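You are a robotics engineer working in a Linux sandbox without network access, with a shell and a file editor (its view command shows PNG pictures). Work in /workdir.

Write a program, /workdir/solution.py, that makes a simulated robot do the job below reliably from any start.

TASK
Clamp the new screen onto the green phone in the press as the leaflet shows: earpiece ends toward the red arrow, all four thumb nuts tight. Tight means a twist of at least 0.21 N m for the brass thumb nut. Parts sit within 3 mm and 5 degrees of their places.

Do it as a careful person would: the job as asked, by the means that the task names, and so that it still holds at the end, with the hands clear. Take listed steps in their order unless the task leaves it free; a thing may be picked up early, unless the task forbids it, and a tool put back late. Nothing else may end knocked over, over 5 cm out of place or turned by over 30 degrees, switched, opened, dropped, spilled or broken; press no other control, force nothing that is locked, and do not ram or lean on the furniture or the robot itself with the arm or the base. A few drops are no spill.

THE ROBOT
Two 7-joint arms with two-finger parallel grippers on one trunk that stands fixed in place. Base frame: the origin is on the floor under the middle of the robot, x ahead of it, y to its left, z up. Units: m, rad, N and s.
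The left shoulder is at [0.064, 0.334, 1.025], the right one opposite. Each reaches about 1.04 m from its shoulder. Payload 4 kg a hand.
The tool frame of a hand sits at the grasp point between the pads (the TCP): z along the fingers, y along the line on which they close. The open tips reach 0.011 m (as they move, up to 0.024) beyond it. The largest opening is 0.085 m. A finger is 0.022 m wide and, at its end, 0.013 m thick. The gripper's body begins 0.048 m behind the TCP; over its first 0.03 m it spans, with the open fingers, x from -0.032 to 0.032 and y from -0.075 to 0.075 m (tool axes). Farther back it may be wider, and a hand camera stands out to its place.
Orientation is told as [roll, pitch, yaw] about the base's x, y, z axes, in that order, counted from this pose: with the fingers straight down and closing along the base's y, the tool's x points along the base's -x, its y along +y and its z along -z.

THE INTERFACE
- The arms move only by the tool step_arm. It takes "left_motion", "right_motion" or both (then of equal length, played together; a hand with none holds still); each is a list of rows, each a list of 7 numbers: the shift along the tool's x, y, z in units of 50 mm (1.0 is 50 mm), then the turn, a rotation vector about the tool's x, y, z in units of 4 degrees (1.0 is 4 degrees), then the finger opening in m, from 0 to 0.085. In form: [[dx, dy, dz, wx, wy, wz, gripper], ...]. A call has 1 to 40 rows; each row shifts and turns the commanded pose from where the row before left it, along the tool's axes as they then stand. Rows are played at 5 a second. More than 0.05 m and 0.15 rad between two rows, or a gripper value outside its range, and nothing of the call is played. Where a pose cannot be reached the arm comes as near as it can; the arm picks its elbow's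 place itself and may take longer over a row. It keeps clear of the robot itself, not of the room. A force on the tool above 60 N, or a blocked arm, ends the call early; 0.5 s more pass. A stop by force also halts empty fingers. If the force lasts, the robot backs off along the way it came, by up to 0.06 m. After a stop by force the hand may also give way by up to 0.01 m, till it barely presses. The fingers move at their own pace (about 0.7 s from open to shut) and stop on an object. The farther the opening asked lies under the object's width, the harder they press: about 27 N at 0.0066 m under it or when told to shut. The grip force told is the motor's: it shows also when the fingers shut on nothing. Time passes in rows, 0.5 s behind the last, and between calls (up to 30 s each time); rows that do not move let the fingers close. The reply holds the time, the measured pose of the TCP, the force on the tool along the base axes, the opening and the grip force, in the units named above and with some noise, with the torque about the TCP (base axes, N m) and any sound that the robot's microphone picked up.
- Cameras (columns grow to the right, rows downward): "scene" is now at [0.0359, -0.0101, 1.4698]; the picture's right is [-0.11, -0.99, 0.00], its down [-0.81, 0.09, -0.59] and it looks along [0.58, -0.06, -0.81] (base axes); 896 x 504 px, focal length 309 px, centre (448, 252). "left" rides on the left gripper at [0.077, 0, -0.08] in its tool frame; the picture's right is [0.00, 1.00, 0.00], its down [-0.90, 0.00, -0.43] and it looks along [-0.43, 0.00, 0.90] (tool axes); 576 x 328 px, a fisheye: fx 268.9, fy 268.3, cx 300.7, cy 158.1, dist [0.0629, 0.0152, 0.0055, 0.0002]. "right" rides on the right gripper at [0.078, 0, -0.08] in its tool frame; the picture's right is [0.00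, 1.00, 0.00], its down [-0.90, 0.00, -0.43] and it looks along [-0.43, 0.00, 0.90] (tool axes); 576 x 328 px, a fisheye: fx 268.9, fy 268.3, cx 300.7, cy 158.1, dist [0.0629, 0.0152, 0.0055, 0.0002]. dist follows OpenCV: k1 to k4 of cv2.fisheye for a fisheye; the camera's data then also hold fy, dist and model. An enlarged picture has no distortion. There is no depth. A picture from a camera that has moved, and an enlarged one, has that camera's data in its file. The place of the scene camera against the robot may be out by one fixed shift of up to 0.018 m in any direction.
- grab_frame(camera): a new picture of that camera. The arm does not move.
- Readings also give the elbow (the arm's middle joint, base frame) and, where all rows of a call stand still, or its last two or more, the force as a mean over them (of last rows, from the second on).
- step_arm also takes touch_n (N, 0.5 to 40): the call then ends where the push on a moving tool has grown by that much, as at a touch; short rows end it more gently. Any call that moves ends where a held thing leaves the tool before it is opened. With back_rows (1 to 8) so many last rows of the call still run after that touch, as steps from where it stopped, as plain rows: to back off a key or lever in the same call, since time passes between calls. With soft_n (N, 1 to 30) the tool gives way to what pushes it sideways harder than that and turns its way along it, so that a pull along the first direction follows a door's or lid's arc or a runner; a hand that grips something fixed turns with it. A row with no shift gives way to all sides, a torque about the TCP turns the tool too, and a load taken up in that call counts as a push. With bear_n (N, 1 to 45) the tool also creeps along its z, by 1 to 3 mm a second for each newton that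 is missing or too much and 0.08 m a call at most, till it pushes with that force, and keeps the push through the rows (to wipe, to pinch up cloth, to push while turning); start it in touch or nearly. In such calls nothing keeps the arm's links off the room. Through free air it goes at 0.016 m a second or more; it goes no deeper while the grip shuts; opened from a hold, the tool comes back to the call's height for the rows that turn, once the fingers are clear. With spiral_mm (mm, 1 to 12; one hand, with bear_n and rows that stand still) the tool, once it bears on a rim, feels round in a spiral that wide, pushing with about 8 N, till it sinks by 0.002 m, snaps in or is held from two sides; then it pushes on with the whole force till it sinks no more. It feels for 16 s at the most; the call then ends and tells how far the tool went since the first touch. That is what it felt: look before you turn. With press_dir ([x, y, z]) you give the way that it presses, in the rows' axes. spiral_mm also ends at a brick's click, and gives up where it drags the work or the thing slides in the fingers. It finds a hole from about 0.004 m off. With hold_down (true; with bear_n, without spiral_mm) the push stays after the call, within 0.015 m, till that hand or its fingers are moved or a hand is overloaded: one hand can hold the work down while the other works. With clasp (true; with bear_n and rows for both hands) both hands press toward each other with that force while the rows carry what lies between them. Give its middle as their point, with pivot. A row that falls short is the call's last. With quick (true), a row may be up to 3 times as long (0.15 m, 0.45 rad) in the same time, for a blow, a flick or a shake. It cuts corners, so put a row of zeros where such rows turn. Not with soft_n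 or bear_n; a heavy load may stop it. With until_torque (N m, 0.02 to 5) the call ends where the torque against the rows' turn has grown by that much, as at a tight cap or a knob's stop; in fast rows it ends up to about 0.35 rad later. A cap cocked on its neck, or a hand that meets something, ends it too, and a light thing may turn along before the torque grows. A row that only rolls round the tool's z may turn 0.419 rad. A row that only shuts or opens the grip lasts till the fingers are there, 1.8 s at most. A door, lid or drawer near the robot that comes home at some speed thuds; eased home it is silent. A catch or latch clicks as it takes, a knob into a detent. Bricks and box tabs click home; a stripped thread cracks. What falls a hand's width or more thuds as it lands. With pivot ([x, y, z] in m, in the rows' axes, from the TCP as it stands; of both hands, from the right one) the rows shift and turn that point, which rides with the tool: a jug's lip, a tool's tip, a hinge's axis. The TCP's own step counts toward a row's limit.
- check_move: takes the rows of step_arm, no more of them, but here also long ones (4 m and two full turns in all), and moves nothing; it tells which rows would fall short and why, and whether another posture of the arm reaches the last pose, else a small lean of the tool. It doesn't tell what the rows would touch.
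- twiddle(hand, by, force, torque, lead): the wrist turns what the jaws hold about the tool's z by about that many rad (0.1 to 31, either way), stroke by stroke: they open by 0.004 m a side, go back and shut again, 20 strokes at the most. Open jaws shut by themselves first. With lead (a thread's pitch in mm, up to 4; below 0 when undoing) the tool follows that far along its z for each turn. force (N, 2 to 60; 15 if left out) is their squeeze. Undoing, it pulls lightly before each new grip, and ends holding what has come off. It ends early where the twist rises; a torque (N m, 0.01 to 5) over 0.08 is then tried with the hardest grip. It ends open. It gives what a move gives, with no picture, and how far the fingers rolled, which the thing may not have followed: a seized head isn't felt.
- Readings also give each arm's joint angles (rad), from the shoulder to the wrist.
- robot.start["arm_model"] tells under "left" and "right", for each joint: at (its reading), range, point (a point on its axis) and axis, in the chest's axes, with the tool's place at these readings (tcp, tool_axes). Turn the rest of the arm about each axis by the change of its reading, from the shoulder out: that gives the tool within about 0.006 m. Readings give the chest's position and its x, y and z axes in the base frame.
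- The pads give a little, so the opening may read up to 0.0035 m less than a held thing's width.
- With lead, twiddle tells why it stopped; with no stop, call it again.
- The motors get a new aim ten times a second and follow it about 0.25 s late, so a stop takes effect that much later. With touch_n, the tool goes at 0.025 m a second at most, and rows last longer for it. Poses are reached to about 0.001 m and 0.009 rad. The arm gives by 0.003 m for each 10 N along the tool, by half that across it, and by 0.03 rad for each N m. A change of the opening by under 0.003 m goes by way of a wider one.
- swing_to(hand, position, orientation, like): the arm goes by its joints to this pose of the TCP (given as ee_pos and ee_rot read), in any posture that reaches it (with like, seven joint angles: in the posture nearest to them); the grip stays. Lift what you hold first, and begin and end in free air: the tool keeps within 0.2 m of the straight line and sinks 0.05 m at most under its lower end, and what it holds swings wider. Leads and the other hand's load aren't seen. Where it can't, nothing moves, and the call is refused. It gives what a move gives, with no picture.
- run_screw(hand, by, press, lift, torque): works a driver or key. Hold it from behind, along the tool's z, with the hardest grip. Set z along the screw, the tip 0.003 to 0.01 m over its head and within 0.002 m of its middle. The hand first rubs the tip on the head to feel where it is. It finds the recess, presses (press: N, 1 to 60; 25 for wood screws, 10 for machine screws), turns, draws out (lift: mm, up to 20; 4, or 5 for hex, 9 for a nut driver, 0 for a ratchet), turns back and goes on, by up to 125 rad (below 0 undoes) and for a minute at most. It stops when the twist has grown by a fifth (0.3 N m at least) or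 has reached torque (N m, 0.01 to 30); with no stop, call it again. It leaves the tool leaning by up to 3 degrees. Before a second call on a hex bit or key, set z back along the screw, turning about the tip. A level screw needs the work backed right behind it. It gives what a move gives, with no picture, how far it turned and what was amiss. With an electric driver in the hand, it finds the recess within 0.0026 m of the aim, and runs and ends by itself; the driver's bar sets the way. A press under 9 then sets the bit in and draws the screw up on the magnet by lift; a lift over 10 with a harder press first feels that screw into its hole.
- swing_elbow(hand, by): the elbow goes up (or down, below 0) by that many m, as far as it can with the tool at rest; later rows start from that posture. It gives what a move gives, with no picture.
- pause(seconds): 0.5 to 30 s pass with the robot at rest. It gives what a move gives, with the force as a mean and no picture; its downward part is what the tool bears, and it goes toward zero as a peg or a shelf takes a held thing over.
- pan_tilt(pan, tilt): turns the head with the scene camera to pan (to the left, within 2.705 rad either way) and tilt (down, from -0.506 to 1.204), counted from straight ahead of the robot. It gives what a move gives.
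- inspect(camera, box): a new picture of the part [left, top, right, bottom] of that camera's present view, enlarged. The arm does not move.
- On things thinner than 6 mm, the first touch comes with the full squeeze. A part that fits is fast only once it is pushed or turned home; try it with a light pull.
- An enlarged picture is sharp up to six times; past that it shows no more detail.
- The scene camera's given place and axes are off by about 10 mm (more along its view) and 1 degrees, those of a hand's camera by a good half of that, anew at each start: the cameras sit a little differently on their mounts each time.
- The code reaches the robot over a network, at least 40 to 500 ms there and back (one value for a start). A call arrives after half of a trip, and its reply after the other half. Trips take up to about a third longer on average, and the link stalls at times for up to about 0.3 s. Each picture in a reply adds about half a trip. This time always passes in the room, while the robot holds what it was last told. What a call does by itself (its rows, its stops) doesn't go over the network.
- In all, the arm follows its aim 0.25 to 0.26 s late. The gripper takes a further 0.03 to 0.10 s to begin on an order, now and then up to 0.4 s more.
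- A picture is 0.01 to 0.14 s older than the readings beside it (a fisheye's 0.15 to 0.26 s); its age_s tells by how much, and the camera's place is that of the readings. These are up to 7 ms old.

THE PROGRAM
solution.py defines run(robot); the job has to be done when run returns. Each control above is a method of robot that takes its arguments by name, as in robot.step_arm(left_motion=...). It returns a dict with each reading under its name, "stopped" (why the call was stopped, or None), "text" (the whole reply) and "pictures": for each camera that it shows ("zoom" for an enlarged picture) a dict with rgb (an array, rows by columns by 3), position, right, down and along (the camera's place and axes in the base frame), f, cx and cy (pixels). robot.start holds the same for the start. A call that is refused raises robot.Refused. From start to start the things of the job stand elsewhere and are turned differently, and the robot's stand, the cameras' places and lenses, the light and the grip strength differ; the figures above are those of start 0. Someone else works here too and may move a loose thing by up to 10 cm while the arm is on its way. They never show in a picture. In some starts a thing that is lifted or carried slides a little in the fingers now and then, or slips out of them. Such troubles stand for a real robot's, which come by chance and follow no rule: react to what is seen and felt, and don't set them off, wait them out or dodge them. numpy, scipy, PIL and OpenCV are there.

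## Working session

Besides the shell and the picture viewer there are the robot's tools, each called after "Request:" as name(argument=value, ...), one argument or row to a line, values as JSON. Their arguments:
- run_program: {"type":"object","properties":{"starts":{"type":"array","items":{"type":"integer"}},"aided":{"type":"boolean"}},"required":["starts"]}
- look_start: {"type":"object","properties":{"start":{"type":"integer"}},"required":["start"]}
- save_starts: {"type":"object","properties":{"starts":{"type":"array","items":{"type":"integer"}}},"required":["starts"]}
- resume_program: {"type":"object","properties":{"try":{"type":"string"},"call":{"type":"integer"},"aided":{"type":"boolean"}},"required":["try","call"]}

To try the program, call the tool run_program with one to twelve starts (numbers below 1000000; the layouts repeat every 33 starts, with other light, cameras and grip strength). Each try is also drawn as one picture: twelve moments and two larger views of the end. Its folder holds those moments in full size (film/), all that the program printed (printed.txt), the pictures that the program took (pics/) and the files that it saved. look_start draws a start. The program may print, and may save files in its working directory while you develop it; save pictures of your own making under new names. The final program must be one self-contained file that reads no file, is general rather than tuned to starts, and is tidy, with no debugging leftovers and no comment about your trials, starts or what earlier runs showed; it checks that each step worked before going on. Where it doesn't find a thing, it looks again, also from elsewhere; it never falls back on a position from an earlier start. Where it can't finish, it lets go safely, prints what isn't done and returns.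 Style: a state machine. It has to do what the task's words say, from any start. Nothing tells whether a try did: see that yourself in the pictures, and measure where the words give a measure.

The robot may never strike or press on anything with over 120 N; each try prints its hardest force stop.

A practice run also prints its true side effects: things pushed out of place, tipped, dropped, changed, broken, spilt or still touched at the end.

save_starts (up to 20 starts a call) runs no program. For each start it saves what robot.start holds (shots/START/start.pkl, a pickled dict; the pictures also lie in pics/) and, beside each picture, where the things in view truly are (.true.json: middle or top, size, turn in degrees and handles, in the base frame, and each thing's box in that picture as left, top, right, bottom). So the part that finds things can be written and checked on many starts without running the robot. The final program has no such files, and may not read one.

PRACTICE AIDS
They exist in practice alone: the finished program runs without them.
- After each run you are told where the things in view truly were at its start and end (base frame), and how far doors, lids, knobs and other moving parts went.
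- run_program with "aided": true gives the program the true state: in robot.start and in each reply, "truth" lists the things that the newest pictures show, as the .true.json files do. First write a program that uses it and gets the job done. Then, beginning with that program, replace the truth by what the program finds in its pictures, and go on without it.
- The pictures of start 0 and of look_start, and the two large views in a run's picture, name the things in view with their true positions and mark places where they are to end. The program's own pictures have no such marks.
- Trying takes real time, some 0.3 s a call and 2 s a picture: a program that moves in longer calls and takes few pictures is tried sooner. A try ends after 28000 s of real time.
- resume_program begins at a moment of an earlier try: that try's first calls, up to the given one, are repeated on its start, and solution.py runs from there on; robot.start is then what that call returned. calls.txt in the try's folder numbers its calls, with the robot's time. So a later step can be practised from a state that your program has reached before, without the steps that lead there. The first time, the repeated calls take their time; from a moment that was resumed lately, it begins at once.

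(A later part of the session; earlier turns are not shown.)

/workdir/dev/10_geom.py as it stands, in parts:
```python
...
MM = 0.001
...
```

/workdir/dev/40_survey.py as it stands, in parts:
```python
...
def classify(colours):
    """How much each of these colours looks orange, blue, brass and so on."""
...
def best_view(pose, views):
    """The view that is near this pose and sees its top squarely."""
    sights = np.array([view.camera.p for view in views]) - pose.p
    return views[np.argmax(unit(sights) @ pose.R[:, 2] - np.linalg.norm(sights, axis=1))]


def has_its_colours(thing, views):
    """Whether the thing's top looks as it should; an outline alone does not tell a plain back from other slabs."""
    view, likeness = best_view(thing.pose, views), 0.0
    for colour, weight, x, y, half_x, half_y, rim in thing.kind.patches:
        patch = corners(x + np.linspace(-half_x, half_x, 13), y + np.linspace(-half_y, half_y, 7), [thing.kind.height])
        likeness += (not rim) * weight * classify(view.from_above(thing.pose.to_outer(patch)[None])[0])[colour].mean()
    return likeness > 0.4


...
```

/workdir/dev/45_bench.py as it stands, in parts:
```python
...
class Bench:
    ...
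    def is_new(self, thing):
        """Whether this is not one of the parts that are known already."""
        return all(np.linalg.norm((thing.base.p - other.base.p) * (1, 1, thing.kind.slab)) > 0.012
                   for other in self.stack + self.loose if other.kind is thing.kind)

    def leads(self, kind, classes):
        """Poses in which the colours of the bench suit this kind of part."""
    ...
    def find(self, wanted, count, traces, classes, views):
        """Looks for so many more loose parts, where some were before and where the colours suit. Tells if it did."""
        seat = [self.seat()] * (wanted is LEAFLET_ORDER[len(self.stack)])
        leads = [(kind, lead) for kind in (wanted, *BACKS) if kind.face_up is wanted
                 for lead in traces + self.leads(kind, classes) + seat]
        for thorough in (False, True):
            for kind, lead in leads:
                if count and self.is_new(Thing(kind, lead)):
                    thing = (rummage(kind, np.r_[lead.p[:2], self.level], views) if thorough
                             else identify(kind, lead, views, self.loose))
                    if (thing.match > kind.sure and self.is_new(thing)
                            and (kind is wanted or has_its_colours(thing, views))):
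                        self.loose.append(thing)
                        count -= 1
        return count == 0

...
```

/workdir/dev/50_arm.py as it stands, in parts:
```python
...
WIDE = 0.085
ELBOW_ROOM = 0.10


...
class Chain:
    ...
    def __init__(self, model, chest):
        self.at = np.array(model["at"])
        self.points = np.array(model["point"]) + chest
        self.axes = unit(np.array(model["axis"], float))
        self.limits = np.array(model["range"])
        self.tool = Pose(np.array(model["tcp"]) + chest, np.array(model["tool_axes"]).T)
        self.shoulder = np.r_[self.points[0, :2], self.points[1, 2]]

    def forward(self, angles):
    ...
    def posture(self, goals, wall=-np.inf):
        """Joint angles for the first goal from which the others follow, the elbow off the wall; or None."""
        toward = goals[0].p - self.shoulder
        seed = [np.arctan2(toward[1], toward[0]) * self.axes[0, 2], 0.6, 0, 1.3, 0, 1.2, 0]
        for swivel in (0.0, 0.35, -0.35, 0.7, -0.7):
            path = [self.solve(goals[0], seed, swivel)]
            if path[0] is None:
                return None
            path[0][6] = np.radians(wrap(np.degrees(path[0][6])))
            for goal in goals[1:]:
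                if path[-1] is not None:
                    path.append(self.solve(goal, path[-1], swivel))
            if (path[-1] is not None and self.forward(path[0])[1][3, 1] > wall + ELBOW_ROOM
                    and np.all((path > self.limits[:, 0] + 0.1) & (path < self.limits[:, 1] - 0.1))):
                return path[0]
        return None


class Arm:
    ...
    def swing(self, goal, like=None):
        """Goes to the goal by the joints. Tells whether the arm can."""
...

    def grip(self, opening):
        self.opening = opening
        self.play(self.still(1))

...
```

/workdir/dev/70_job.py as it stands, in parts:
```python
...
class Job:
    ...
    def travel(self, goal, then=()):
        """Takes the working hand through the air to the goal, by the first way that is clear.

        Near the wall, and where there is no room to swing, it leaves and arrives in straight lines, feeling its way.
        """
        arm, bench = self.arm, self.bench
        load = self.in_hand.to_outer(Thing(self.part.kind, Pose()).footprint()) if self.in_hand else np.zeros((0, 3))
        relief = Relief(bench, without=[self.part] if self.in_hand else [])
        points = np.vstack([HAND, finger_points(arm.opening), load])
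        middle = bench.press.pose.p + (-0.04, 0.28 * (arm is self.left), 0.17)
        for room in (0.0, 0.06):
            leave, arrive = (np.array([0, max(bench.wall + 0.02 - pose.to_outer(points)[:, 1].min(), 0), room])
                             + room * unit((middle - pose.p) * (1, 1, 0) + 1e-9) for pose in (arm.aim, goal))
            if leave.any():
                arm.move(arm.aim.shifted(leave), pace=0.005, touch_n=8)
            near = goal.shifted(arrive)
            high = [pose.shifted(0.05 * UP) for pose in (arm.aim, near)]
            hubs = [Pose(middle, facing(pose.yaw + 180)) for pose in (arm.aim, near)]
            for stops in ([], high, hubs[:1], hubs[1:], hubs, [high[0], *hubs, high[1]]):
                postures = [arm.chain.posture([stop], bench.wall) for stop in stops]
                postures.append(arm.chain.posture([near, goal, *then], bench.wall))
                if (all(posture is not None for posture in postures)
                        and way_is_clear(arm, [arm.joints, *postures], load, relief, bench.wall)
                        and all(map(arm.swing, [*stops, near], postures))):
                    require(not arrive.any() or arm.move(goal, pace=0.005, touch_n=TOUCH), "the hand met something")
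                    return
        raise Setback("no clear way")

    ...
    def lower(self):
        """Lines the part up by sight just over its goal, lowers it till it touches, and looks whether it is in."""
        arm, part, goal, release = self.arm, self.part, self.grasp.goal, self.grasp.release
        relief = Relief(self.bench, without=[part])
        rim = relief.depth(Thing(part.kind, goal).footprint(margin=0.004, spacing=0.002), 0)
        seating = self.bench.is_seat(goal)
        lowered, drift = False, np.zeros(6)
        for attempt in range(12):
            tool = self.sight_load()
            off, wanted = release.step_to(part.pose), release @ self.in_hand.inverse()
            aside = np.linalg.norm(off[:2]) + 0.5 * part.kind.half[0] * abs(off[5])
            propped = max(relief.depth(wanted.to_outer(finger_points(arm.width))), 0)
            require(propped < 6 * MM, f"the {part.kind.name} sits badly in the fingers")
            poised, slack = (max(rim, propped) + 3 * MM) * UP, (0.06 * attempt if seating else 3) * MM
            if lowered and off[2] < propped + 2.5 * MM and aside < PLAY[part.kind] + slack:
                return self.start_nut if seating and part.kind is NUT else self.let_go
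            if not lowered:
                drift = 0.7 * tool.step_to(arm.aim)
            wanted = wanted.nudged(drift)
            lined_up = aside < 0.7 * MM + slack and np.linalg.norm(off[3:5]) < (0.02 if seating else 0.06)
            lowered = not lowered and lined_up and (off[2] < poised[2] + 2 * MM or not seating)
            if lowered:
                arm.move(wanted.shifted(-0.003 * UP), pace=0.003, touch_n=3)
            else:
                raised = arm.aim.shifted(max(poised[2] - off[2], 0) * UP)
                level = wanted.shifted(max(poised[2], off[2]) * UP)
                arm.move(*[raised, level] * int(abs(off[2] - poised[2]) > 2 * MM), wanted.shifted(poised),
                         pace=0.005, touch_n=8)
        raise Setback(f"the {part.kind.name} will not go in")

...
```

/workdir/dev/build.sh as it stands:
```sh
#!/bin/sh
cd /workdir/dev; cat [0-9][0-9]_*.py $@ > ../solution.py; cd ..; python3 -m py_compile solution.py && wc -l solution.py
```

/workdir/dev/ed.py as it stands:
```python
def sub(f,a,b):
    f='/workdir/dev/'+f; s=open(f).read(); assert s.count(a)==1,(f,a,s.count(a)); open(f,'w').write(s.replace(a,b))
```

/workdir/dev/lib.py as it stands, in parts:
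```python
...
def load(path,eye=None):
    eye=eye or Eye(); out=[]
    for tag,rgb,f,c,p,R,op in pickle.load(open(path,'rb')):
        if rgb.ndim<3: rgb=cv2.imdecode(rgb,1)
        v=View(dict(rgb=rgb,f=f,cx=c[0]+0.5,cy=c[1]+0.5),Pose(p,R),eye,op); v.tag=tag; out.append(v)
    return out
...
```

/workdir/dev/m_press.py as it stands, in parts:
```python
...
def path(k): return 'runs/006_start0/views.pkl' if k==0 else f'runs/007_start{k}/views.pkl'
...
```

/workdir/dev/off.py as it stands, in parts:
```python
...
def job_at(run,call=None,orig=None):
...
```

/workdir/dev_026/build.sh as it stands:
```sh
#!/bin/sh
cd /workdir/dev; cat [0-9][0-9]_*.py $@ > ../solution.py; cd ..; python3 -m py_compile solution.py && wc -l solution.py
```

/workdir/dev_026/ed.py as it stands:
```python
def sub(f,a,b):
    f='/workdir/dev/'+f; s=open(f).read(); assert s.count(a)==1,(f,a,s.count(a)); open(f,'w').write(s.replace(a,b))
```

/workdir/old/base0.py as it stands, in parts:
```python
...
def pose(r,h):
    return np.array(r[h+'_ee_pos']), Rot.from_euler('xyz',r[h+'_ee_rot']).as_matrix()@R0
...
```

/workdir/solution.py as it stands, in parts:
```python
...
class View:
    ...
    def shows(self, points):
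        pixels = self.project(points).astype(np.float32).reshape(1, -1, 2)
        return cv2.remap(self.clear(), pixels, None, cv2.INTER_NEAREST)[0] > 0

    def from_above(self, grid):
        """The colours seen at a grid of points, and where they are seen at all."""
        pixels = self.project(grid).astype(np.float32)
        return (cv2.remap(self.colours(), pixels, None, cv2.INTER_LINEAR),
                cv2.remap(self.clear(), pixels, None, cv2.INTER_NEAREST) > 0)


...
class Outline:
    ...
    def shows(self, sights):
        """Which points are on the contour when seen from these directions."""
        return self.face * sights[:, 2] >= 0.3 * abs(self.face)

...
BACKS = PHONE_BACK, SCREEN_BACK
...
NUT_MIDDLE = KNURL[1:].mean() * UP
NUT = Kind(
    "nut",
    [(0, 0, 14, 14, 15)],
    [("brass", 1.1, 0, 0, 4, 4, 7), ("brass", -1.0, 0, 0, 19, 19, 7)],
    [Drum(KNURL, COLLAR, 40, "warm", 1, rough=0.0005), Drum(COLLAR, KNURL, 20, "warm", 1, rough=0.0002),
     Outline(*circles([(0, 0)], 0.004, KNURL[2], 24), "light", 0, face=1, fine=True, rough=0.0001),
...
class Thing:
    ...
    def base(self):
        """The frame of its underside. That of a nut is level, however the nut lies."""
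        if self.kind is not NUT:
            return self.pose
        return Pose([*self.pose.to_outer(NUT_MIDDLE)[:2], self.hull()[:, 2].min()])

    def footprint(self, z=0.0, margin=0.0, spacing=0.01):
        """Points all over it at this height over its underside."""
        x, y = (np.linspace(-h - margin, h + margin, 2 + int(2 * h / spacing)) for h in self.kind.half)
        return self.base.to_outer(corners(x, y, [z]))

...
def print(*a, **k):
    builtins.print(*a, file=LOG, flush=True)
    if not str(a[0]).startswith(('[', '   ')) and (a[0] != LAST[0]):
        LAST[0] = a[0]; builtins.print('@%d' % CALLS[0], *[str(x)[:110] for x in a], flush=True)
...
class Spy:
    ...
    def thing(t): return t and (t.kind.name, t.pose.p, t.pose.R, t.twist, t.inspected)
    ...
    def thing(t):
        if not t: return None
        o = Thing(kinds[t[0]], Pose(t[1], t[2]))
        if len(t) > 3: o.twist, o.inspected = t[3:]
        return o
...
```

```bash
cd /workdir/dev; cat > /tmp/e1.py <<'EOF'
from ed import sub
sub('50_arm.py', '''ELBOW_ROOM = 0.10
''', '''ELBOW_ROOM, HEAD_ROOM = 0.10, 0.16      # that an elbow keeps from the wall, and from the trunk's axis
LONGEST_SWING = 1.0                     # rad
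''')
sub('50_arm.py', '''        self.at = np.array(model["at"])
''', '''        self.at, self.chest = np.array(model["at"]), chest
''')
sub('50_arm.py', '''        """Joint angles for the first goal from which the others follow, the elbow off the wall; or None."""''',
 '''        """Joint angles for the first goal from which the others follow, with room for the elbow; or None."""''')
sub('50_arm.py', '''            if (path[-1] is not None and self.forward(path[0])[1][3, 1] > wall + ELBOW_ROOM
''', '''            elbow = self.forward(path[0])[1][3]
            if (path[-1] is not None and elbow[1] > wall + ELBOW_ROOM and np.hypot(*(elbow - self.chest)[:2]) > HEAD_ROOM
''')
sub('50_arm.py', '''    def grip(self, opening):
''', '''    def swing_straight(self, goal, like):
        """The same in short swings, so that the joints keep to the straight way to these angles."""
        legs = 1 + int(np.abs(like - self.joints)[:6].max() / LONGEST_SWING)
        between = np.linspace(self.joints, like, legs + 1)[1:-1]
        return all(self.swing(self.chain.forward(angles)[0], angles) for angles in between) and self.swing(goal, like)

    def grip(self, opening):
''')
sub('70_job.py', 'all(map(arm.swing, [*stops, near], postures))', 'all(map(arm.swing_straight, [*stops, near], postures))')
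sub('70_job.py', 'off[2] < propped + 2.5 * MM and aside', 'off[2] < propped + 2.5 * MM + spare and aside')
EOF
python3 - <<'EOF'
import re
s=open('/tmp/e1.py').read()
s=s.replace("sub('70_job.py', 'off[2] < propped + 2.5 * MM and aside', 'off[2] < propped + 2.5 * MM + spare and aside')","")
open('/tmp/e1.py','w').write(s)
EOF
PYTHONPATH=. python3 /tmp/e1.py; cat 20_view.py | sed -n 1,110p
```

```text
# ---------------------------------------------------------------- pictures

LENS_R = Rotation.from_euler("xyz", [-25.5, 0, 90], degrees=True).as_matrix()
LENS = Pose([0.0775, 0.0, -0.080], LENS_R)      # a hand camera in its tool frame, as told
BENCH_COLOUR = np.array([150.0, 136.0, 98.0])   # pictures are balanced to this bench colour
PLATE_TINT = np.array([114.0, 135.0, 135.0])    # whatever is seen through the plate comes nearer to this


def untinted(colours):
    gap = np.log((colours + 4) / PLATE_TINT)
    return 100 * np.linalg.norm(gap - 0.55 * gap.mean(axis=2, keepdims=True), axis=2)


CHANNELS = {
    "light": lambda colours: colours.mean(axis=2),
    "red": lambda colours: colours @ (1.0, -1.0, 0.0),
    "green": lambda colours: colours @ (-0.5, 1.0, -0.5),
    "blue": lambda colours: colours @ (-1.0, 0.0, 1.0),
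    "warm": lambda colours: colours @ (0.7, 0.3, -1.0),
    "untinted": untinted,
}
FAINTEST_EDGE = {"light": 3.0, "red": 3.0, "green": 2.0, "blue": 3.0, "warm": 1.5, "untinted": 1.5}


def tip_reach(opening):
    """How far the finger tips stand out beyond the TCP at this opening."""
    return 0.011 + np.sqrt(0.0575 ** 2 - (opening / 2 - 0.0057) ** 2) - 0.04405


def corners(x, y, z):
    return np.array([[a, b, c] for a in x for b in y for c in z], float)


class Eye:
    """What is learnt about one hand camera: its true mount and its colour gains."""

    def __init__(self):
        self.mount = LENS
        self.gain = np.ones(3)
        self.known = False


class View:
    """An enlarged (pinhole) picture and the tool pose from which it was taken."""

    def __init__(self, picture, tool, eye, opening):
        self.rgb = picture["rgb"]
        self.f = float(picture["f"])
        self.centre = np.array([picture["cx"], picture["cy"]], float) - 0.5
        self.tool, self.eye, self.opening = tool, eye, opening
        self.slack = np.zeros(6)
        self._channels = {}

    @property
    def camera(self):
        return self.tool.nudged(self.slack) @ self.eye.mount

    def project(self, points):
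        inner = self.camera.to_inner(points)
        return self.centre + self.f * inner[..., :2] / np.maximum(inner[..., 2:], 0.005)

    def colours(self):
        return self.rgb.astype(np.float32) * self.eye.gain.astype(np.float32)

    def channel(self, name):
        if name not in self._channels:
            plain = CHANNELS[name](self.colours()).astype(np.float32)
            self._channels[name] = cv2.GaussianBlur(plain, (0, 0), 0.9)
        return self._channels[name]

    def slopes(self, name, border):
        """The channel's gradient, with strong edges counting no more than clear ones, in a blank border."""
        if (name, border) not in self._channels:
            smooth = cv2.GaussianBlur(self.channel(name), (0, 0), 1.5)
            slopes = np.dstack([cv2.Sobel(smooth, cv2.CV_32F, 1, 0), cv2.Sobel(smooth, cv2.CV_32F, 0, 1)]) / 8
            slopes *= self.clear()[..., None] / (np.linalg.norm(slopes, axis=2, keepdims=True) + FAINTEST_EDGE[name])
            self._channels[name, border] = np.pad(slopes, ((border, border), (border, border), (0, 0)))
        return self._channels[name, border]

    def on_level(self, pixel, z):
        camera = self.camera
        ray = camera.R @ np.r_[(pixel - self.centre) / self.f, 1.0]
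        return camera.p + ray * (z - camera.p[2]) / ray[2]

    def clear(self, covers=()):
        """1 where the picture is hidden neither by the gripper nor by these sets of points."""
        half, tip = self.opening / 2, tip_reach(self.opening)
        blocks = [corners((-0.04, 0.04), (-0.06, 0.06), (-0.075, -0.044))]
        for side in (-1, 1):
            blocks.append(corners((-0.0125, 0.0125), (side * (half - 0.0015), side * (half + 0.016)),
                                  (tip - 0.04, tip + 0.0015)))
            blocks.append(corners((-0.021, 0.021), (side * (half - 0.004), side * (half + 0.038)),
                                  (-0.07, tip - 0.037)))
        mask, tool = np.ones(self.rgb.shape[:2], np.uint8), self.tool.nudged(self.slack)
        for block in [*map(tool.to_outer, blocks), *covers]:
            outline = np.clip(self.project(block), -5000, 5000)
            cv2.fillConvexPoly(mask, cv2.convexHull(outline.astype(np.int32)), 0)
        return mask

    def shows(self, points):
        pixels = self.project(points).astype(np.float32).reshape(1, -1, 2)
        return cv2.remap(self.clear(), pixels, None, cv2.INTER_NEAREST)[0] > 0

    def from_above(self, grid):
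        """The colours seen at a grid of points, and where they are seen at all."""
        pixels = self.project(grid).astype(np.float32)
        return (cv2.remap(self.colours(), pixels, None, cv2.INTER_LINEAR),
                cv2.remap(self.clear(), pixels, None, cv2.INTER_NEAREST) > 0)
```

```bash
cd /workdir/dev; cat > /tmp/e2.py <<'EOF'
from ed import sub
sub('70_job.py', 'off[2] < propped + 2.5 * MM and aside', 'off[2] < propped + 2.5 * MM + slack and aside')
sub('40_survey.py', '''    """Whether the thing's top looks as it should; an outline alone does not tell a plain back from other slabs."""
    view, likeness = best_view(thing.pose, views), 0.0
''', '''    """Whether the thing's top looks as it should; an outline alone does not tell a nut, or a slab's plain back."""
    view, likeness = best_view(thing.pose, views), 0.0
    if thing.kind is NUT:
        middle = thing.footprint(NUT_MIDDLE[2], margin=-5 * MM, spacing=0.002)
        return classify(view.from_above(middle[None])[0])["brass"].mean() > 0.15
''')
sub('45_bench.py', '''                            and (kind is wanted or has_its_colours(thing, views))):''',
 '''                            and (kind not in (NUT, *BACKS) or has_its_colours(thing, views))):''')
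sub('45_bench.py', '''        return all(np.linalg.norm((thing.base.p - other.base.p) * (1, 1, thing.kind.slab)) > 0.012
                   for other in self.stack + self.loose if other.kind is thing.kind)
''', '''        return all(np.linalg.norm((thing.base.p - other.base.p) * (1, 1, thing.kind.slab))
                   > (0.025 if other.kind is NUT and other in self.stack else 0.012)
                   for other in self.stack + self.loose if other.kind is thing.kind)
''')
EOF
PYTHONPATH=. python3 /tmp/e2.py; ./build.sh; awk 'length>120' ../solution.py; cat lib.py | head -30
cat > t_tmp.py <<'EOF'
from off import *
import re,time
for run in sys.argv[1:]:
    d='/workdir/runs/'+run
    snaps=pickle.load(open(d+'/snaps.pkl','rb'))
    calls=[int(m) for m in re.findall(r'^\[(\d+) \d+s\] (?:survey|measure_up)',open(d+'/log.txt').read(),re.M)]
    AV=load(d+'/views.pkl')
    first=min(snaps)
    for c in calls:
        if c not in snaps: continue
        j=job_at(run,c); b=j.bench
        if len(b.stack)<5 and c!=first: continue
        V=[v for v in AV if int(v.tag.split()[0])<=c]
        V=V[1:4] if c==first else V[-3:]
        for v in V: v.eye=j.right.eye
        s=''
        for t in b.loose:
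            if t.kind is not NUT: continue
            vs=[v for v in V if v.shows(t.footprint()).mean()>0.7]
            middle = t.footprint(NUT_MIDDLE[2], margin=-5 * MM, spacing=0.002)
            br=[classify(v.from_above(middle[None])[0])["brass"].mean() for v in [best_view(t.pose,V)]+vs]
            s+=' | t%.0f %s'%(t.pose.tilt,' '.join('%.2f'%x for x in br))
        print(run,c,s)
EOF
python3 t_tmp.py $(cd ../runs; ls -d 040_* 041_*)
```

```text
2087 solution.py
            if (path[-1] is not None and elbow[1] > wall + ELBOW_ROOM and np.hypot(*(elbow - self.chest)[:2]) > HEAD_ROOM
import pickle,glob,os,json,sys
for _f in sorted(glob.glob(os.path.dirname(os.path.abspath(__file__))+'/[0-9][0-9]_*.py')): exec(compile(open(_f).read(),_f,'exec'))
from mont import mont
np.set_printoptions(precision=2,suppress=True,linewidth=170)
def load(path,eye=None):
    eye=eye or Eye(); out=[]
    for tag,rgb,f,c,p,R,op in pickle.load(open(path,'rb')):
        if rgb.ndim<3: rgb=cv2.imdecode(rgb,1)
        v=View(dict(rgb=rgb,f=f,cx=c[0]+0.5,cy=c[1]+0.5),Pose(p,R),eye,op); v.tag=tag; out.append(v)
    return out
def masked(v):
    im=v.rgb.copy(); cs,_=cv2.findContours(1-v.clear(),cv2.RETR_EXTERNAL,cv2.CHAIN_APPROX_SIMPLE); cv2.drawContours(im,cs,-1,(255,0,255),1); return im
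def draw(v,things,z=1):
    im=cv2.resize(v.rgb,None,fx=z,fy=z,interpolation=cv2.INTER_CUBIC)
    for t in things:
        for o in t.outlines:
            w,px,n,s=in_picture(v,t.pose,o)
            for p in px:
                if np.abs(p).max()<3000: cv2.circle(im,tuple(((p+0.5)*z*16-8).astype(int)),12,(255,0,255),-1,cv2.LINE_AA,4)
    return imTraceback (most recent call last):
  File "/workdir/dev/t_tmp.py", line 7, in <module>
    AV=load(d+'/views.pkl')
  File "/workdir/dev/lib.py", line 7, in load
    for tag,rgb,f,c,p,R,op in pickle.load(open(path,'rb')):
                                          ~~~~^^^^^^^^^^^
FileNotFoundError: [Errno 2] No such file or directory: '/workdir/runs/040_start11/views.pkl'
```

```bash
cd /workdir/dev; cat > /tmp/e3.py <<'EOF'
from ed import sub
sub('50_arm.py', '''            elbow = self.forward(path[0])[1][3]
            if (path[-1] is not None and elbow[1] > wall + ELBOW_ROOM and np.hypot(*(elbow - self.chest)[:2]) > HEAD_ROOM
                    and np.all((path > self.limits[:, 0] + 0.1) & (path < self.limits[:, 1] - 0.1))):
''', '''            elbow = self.forward(path[0])[1][3]
            has_room = elbow[1] > wall + ELBOW_ROOM and np.hypot(*(elbow - self.chest)[:2]) > HEAD_ROOM
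            if (path[-1] is not None and has_room
                    and np.all((path > self.limits[:, 0] + 0.1) & (path < self.limits[:, 1] - 0.1))):
''')
EOF
PYTHONPATH=. python3 /tmp/e3.py; ./build.sh; awk 'length>120' ../solution.py; ls ../runs/*/views.pkl | tail -30; df -h /workdir | tail -1
```

```text
2088 solution.py
../runs/027_start14/views.pkl
../runs/027_start3/views.pkl
../runs/028_start12/views.pkl
../runs/028_start13/views.pkl
../runs/028_start17/views.pkl
../runs/028_start2/views.pkl
../runs/031_start3/views.pkl
../runs/032_start1/views.pkl
../runs/032_start4/views.pkl
../runs/033_start1/views.pkl
../runs/034_start4/views.pkl
../runs/035_start3/views.pkl
../runs/036_start1/views.pkl
../runs/036_start13/views.pkl
../runs/036_start15/views.pkl
../runs/036_start2/views.pkl
../runs/036_start5/views.pkl
../runs/036_start7/views.pkl
../runs/036_start8/views.pkl
../runs/036_start9/views.pkl
../runs/038_start9/views.pkl
../runs/039_start1/views.pkl
../runs/041_start33/views.pkl
../runs/041_start36/views.pkl
../runs/041_start39/views.pkl
../runs/041_start40/views.pkl
../runs/041_start45/views.pkl
../runs/041_start49/views.pkl
../runs/043_start33/views.pkl
../runs/044_start33/views.pkl
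/dev/vda        252G  3.7G   78G   5% /
```

```bash
cd /workdir/dev; time python3 t_tmp.py $(cd ../runs; ls -d 036_* 041_* 028_*) | cut -c1-200
```

```text
Traceback (most recent call last):
  File "/workdir/dev/t_tmp.py", line 5, in <module>
    snaps=pickle.load(open(d+'/snaps.pkl','rb'))
                      ~~~~^^^^^^^^^^^^^^^^^^^^^
FileNotFoundError: [Errno 2] No such file or directory: '/workdir/runs/028_start12/snaps.pkl'

real	0m2.121s
user	0m1.254s
sys	0m0.128s
```

```bash
cd /workdir/dev; time python3 t_tmp.py $(cd ../runs; for d in 036_* 041_* 028_*; do [ -f $d/snaps.pkl -a -f $d/views.pkl ] && echo $d; done) | cut -c1-200
```

```text
036_start1 33  | t1 1.00 1.00 1.00 | t0 0.08 1.00 1.00 0.08 | t0 1.00 1.00 1.00 | t0 0.98 1.00 0.98
036_start13 33  | t1 0.24 1.00 1.00 0.24 | t0 1.00 1.00 1.00 | t0 0.26 1.00 1.00 0.26 | t0 1.00 1.00 1.00
036_start15 33  | t1 0.98 1.00 1.00 0.98 | t0 0.01 1.00 1.00 0.01 | t1 1.00 1.00 1.00 | t1 0.93 1.00 1.00 0.93
036_start2 33  | t1 1.00 1.00 1.00 1.00 | t1 1.00 1.00 1.00 | t0 1.00 1.00 1.00 1.00 | t0 0.02 0.48 1.00 0.02
036_start5 33  | t0 1.00 1.00 1.00 | t1 1.00 1.00 1.00 0.99 | t1 1.00 1.00 1.00 0.79 | t0 0.09 1.00 0.09
036_start7 33  | t1 1.00 1.00 1.00 1.00 | t0 0.98 1.00 0.98 | t1 0.97 1.00 0.97 | t0 1.00 1.00 1.00
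036_start8 33  | t1 1.00 1.00 1.00 | t1 0.98 1.00 0.98 | t0 1.00 1.00 1.00 1.00 | t1 1.00 1.00 1.00
036_start9 33  | t1 0.03 1.00 1.00 0.03 | t0 0.98 1.00 0.98 | t0 1.00 1.00 1.00 | t0 0.03 1.00 0.03
041_start33 33  | t1 1.00 1.00 1.00 | t1 1.00 1.00 1.00 1.00 | t1 0.99 1.00 1.00 0.99 | t0 1.00 1.00 1.00
041_start33 206  | t2 1.00 1.00 1.00 | t1 0.98 1.00 1.00 0.98 | t1 1.00 1.00 1.00 | t0 1.00 0.99 1.00 0.98
041_start33 276  | t2 1.00 1.00 1.00 | t179 1.00 1.00 1.00 0.98 | t0 0.95 1.00 0.95
041_start33 339  | t179 1.00 1.00 1.00 0.99 | t0 0.99 1.00 0.99
041_start33 384  | t179 0.00 0.99 1.00 | t180 0.86 0.01 0.79 0.86
041_start33 444  | t180 0.21 0.00 0.81 | t20 0.79 1.00 0.79 0.96
041_start33 545  | t91 0.75 0.72 0.44 0.75
041_start36 33  | t0 0.99 1.00 0.99 | t1 1.00 1.00 1.00 1.00 | t0 1.00 1.00 1.00 0.99 | t0 1.00 1.00 1.00
041_start36 193  | t0 0.99 1.00 0.99 | t1 1.00 1.00 1.00 | t89 0.00 0.00 0.00 0.00
041_start36 209  | t1 1.00 1.00 | t91 0.00 0.00 0.00 0.00 | t0 1.00 1.00 1.00
041_start36 290  | t0 0.00 1.00 0.00
041_start36 304  | t0 1.00 1.00 1.00
041_start36 326 
041_start36 333  | t90 0.00 0.00 0.00 | t0 1.00 0.99 1.00
041_start36 422 
041_start36 429  | t0 0.00 0.91 0.00
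041_start36 440 
041_start36 447  | t0 0.07 0.95 0.07
041_start36 458 
041_start36 465 
041_start36 472 
041_start36 479  | t0 0.09 0.96 0.09
041_start36 490 
041_start36 497  | t0 0.00 0.91 0.00
041_start36 508 
041_start39 33  | t0 1.00 1.00 1.00 1.00 | t1 1.00 0.91 1.00 1.00 | t1 1.00 1.00 1.00 | t1 1.00 1.00 1.00
041_start39 227  | t1 1.00 1.00 1.00 0.99 | t1 0.99 1.00 0.99 | t2 1.00 1.00 1.00 | t1 0.87 0.97 0.87 0.89
041_start39 373  | t179 0.99 0.99 0.91 0.96 | t19 0.80 0.98 0.91 0.80
041_start39 440  | t20 0.89 1.00 0.89 0.95
041_start39 488  | t170 1.00 1.00 0.94 0.94
041_start39 552  | t0 0.20 0.20 0.70 0.96
041_start39 575  | t89 0.00 0.00 0.00 0.00
041_start39 586  | t90 0.00 0.00 0.00 0.00
041_start39 593  | t0 0.00 0.91 0.00
041_start39 604  | t20 0.52 0.52 0.00 0.00
041_start39 624  | t0 0.02 0.95 0.02
041_start39 635  | t0 0.00 0.48 0.00 0.00
041_start40 33  | t1 1.00 1.00 1.00 1.00 | t1 0.87 1.00 0.87 | t1 1.00 1.00 1.00 | t0 0.53 1.00 0.53
041_start40 209  | t4 1.00 1.00 1.00 1.00 | t2 0.88 1.00 0.88 | t2 1.00 1.00 1.00 | t0 0.93 1.00 0.93 0.02
041_start40 277  | t2 0.89 1.00 0.89 | t2 1.00 1.00 1.00 | t0 1.00 1.00 1.00 1.00
041_start40 345  | t179 1.00 1.00 1.00 0.99 | t0 0.00 0.85 1.00 0.00
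041_start45 33  | t0 1.00 1.00 1.00 | t1 1.00 1.00 1.00 1.00 | t0 1.00 1.00 1.00 | t1 0.36 1.00 0.36
041_start45 172  | t1 1.00 1.00 1.00 | t0 1.00 1.00 1.00 | t1 0.79 1.00 0.79 | t0 0.99 1.00 0.99 1.00
041_start45 235  | t1 1.00 1.00 1.00 | t0 1.00 0.99 1.00 | t0 0.10 0.31 0.99 0.10
041_start45 321  | t180 0.33 0.33 0.99 0.11 | t0 0.93 1.00 0.95 0.93
041_start45 423  | t1 0.95 0.98 0.95 0.14
041_start49 33  | t2 1.00 1.00 1.00 1.00 | t1 1.00 1.00 1.00 | t1 1.00 1.00 1.00 1.00 | t0 1.00 1.00 1.00
041_start49 156  | t1 1.00 1.00 1.00 | t2 1.00 1.00 1.00 1.00 | t1 1.00 1.00 1.00 | t0 1.00 1.00 1.00 1.00
041_start49 229  | t1 1.00 1.00 1.00 | t179 1.00 1.00 1.00 1.00 | t1 1.00 0.79 0.99 1.00
041_start49 306  | t180 0.96 0.50 0.93 0.96 | t154 1.00 1.00 1.00 1.00
041_start49 319  | t180 0.98 0.96 0.95 0.98 | t154 0.92 0.92 1.00 1.00
041_start49 413  | t180 0.91 0.82 0.99 0.91 | t19 0.94 0.98 0.94 0.98
041_start49 514  | t0 0.74 0.96 0.74 0.96
real	0m42.000s
user	0m34.634s
sys	0m1.303s
```

```bash
cd /workdir/dev; cat > /tmp/e4.py <<'EOF'
from ed import sub
sub('40_survey.py', '''    view, likeness = best_view(thing.pose, views), 0.0
    if thing.kind is NUT:
        middle = thing.footprint(NUT_MIDDLE[2], margin=-5 * MM, spacing=0.002)
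        return classify(view.from_above(middle[None])[0])["brass"].mean() > 0.15
''', '''    if thing.kind is NUT:
        patch = thing.footprint(NUT_MIDDLE[2], spacing=0.002)
        return any(classify(view.from_above(patch[None])[0])["brass"].mean() > 0.05 for view in views)
    view, likeness = best_view(thing.pose, views), 0.0
''')
EOF
PYTHONPATH=. python3 /tmp/e4.py; sed -i 's/margin=-5 \* MM, //' t_tmp.py;  python3 t_tmp.py 036_start15 036_start2 036_start9 041_start36 041_start39 041_start40 | cut -c1-200; ./build.sh debug.py
```

```text
036_start15 33  | t1 0.73 0.83 0.77 0.73 | t0 0.00 0.82 0.76 0.00 | t1 0.76 0.83 0.76 | t1 0.70 0.85 0.78 0.70
036_start2 33  | t1 0.77 0.84 0.77 0.80 | t1 0.76 0.84 0.76 | t0 0.74 0.80 0.74 0.76 | t0 0.01 0.40 0.76 0.01
036_start9 33  | t1 0.01 0.84 0.78 0.01 | t0 0.73 0.80 0.73 | t0 0.79 0.82 0.79 | t0 0.01 0.78 0.01
041_start36 33  | t0 0.74 0.81 0.74 | t1 0.76 0.82 0.76 0.75 | t0 0.75 0.79 0.75 0.74 | t0 0.77 0.76 0.77
041_start36 193  | t0 0.75 0.81 0.75 | t1 0.77 0.84 0.77 | t89 0.00 0.00 0.00 0.00
041_start36 209  | t1 0.80 0.80 | t91 0.00 0.00 0.00 0.00 | t0 0.77 0.83 0.77
041_start36 290  | t0 0.00 0.72 0.00
041_start36 304  | t0 0.73 0.74 0.73
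041_start36 326 
041_start36 333  | t90 0.00 0.00 0.00 | t0 0.72 0.73 0.72
041_start36 422 
041_start36 429  | t0 0.00 0.81 0.00
041_start36 440 
041_start36 447  | t0 0.07 0.85 0.07
041_start36 458 
041_start36 465 
041_start36 472 
041_start36 479  | t0 0.08 0.86 0.08
041_start36 490 
041_start36 497  | t0 0.00 0.81 0.00
041_start36 508 
041_start39 33  | t0 0.75 0.81 0.75 0.76 | t1 0.79 0.68 0.81 0.79 | t1 0.75 0.83 0.75 | t1 0.77 0.84 0.77
041_start39 227  | t1 0.75 0.81 0.75 0.76 | t1 0.75 0.81 0.75 | t2 0.77 0.84 0.77 | t1 0.55 0.69 0.55 0.61
041_start39 373  | t179 0.72 0.72 0.65 0.70 | t19 0.53 0.69 0.62 0.53
041_start39 440  | t20 0.69 0.74 0.69 0.74
041_start39 488  | t170 0.74 0.74 0.63 0.66
041_start39 552  | t0 0.12 0.12 0.40 0.62
041_start39 575  | t89 0.00 0.00 0.00 0.00
041_start39 586  | t90 0.00 0.00 0.00 0.00
041_start39 593  | t0 0.00 0.80 0.00
041_start39 604  | t20 0.41 0.41 0.00 0.00
041_start39 624  | t0 0.02 0.86 0.02
041_start39 635  | t0 0.00 0.35 0.00 0.00
041_start40 33  | t1 0.76 0.81 0.75 0.76 | t1 0.61 0.78 0.61 | t1 0.76 0.78 0.76 | t0 0.34 0.75 0.34
041_start40 209  | t4 0.76 0.81 0.75 0.76 | t2 0.61 0.78 0.61 | t2 0.75 0.78 0.75 | t0 0.58 0.69 0.58 0.01
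041_start40 277  | t2 0.62 0.78 0.62 | t2 0.75 0.79 0.75 | t0 0.73 0.75 0.73 0.71
041_start40 345  | t179 0.74 0.74 0.72 0.71 | t0 0.00 0.61 0.76 0.00
2243 solution.py
```

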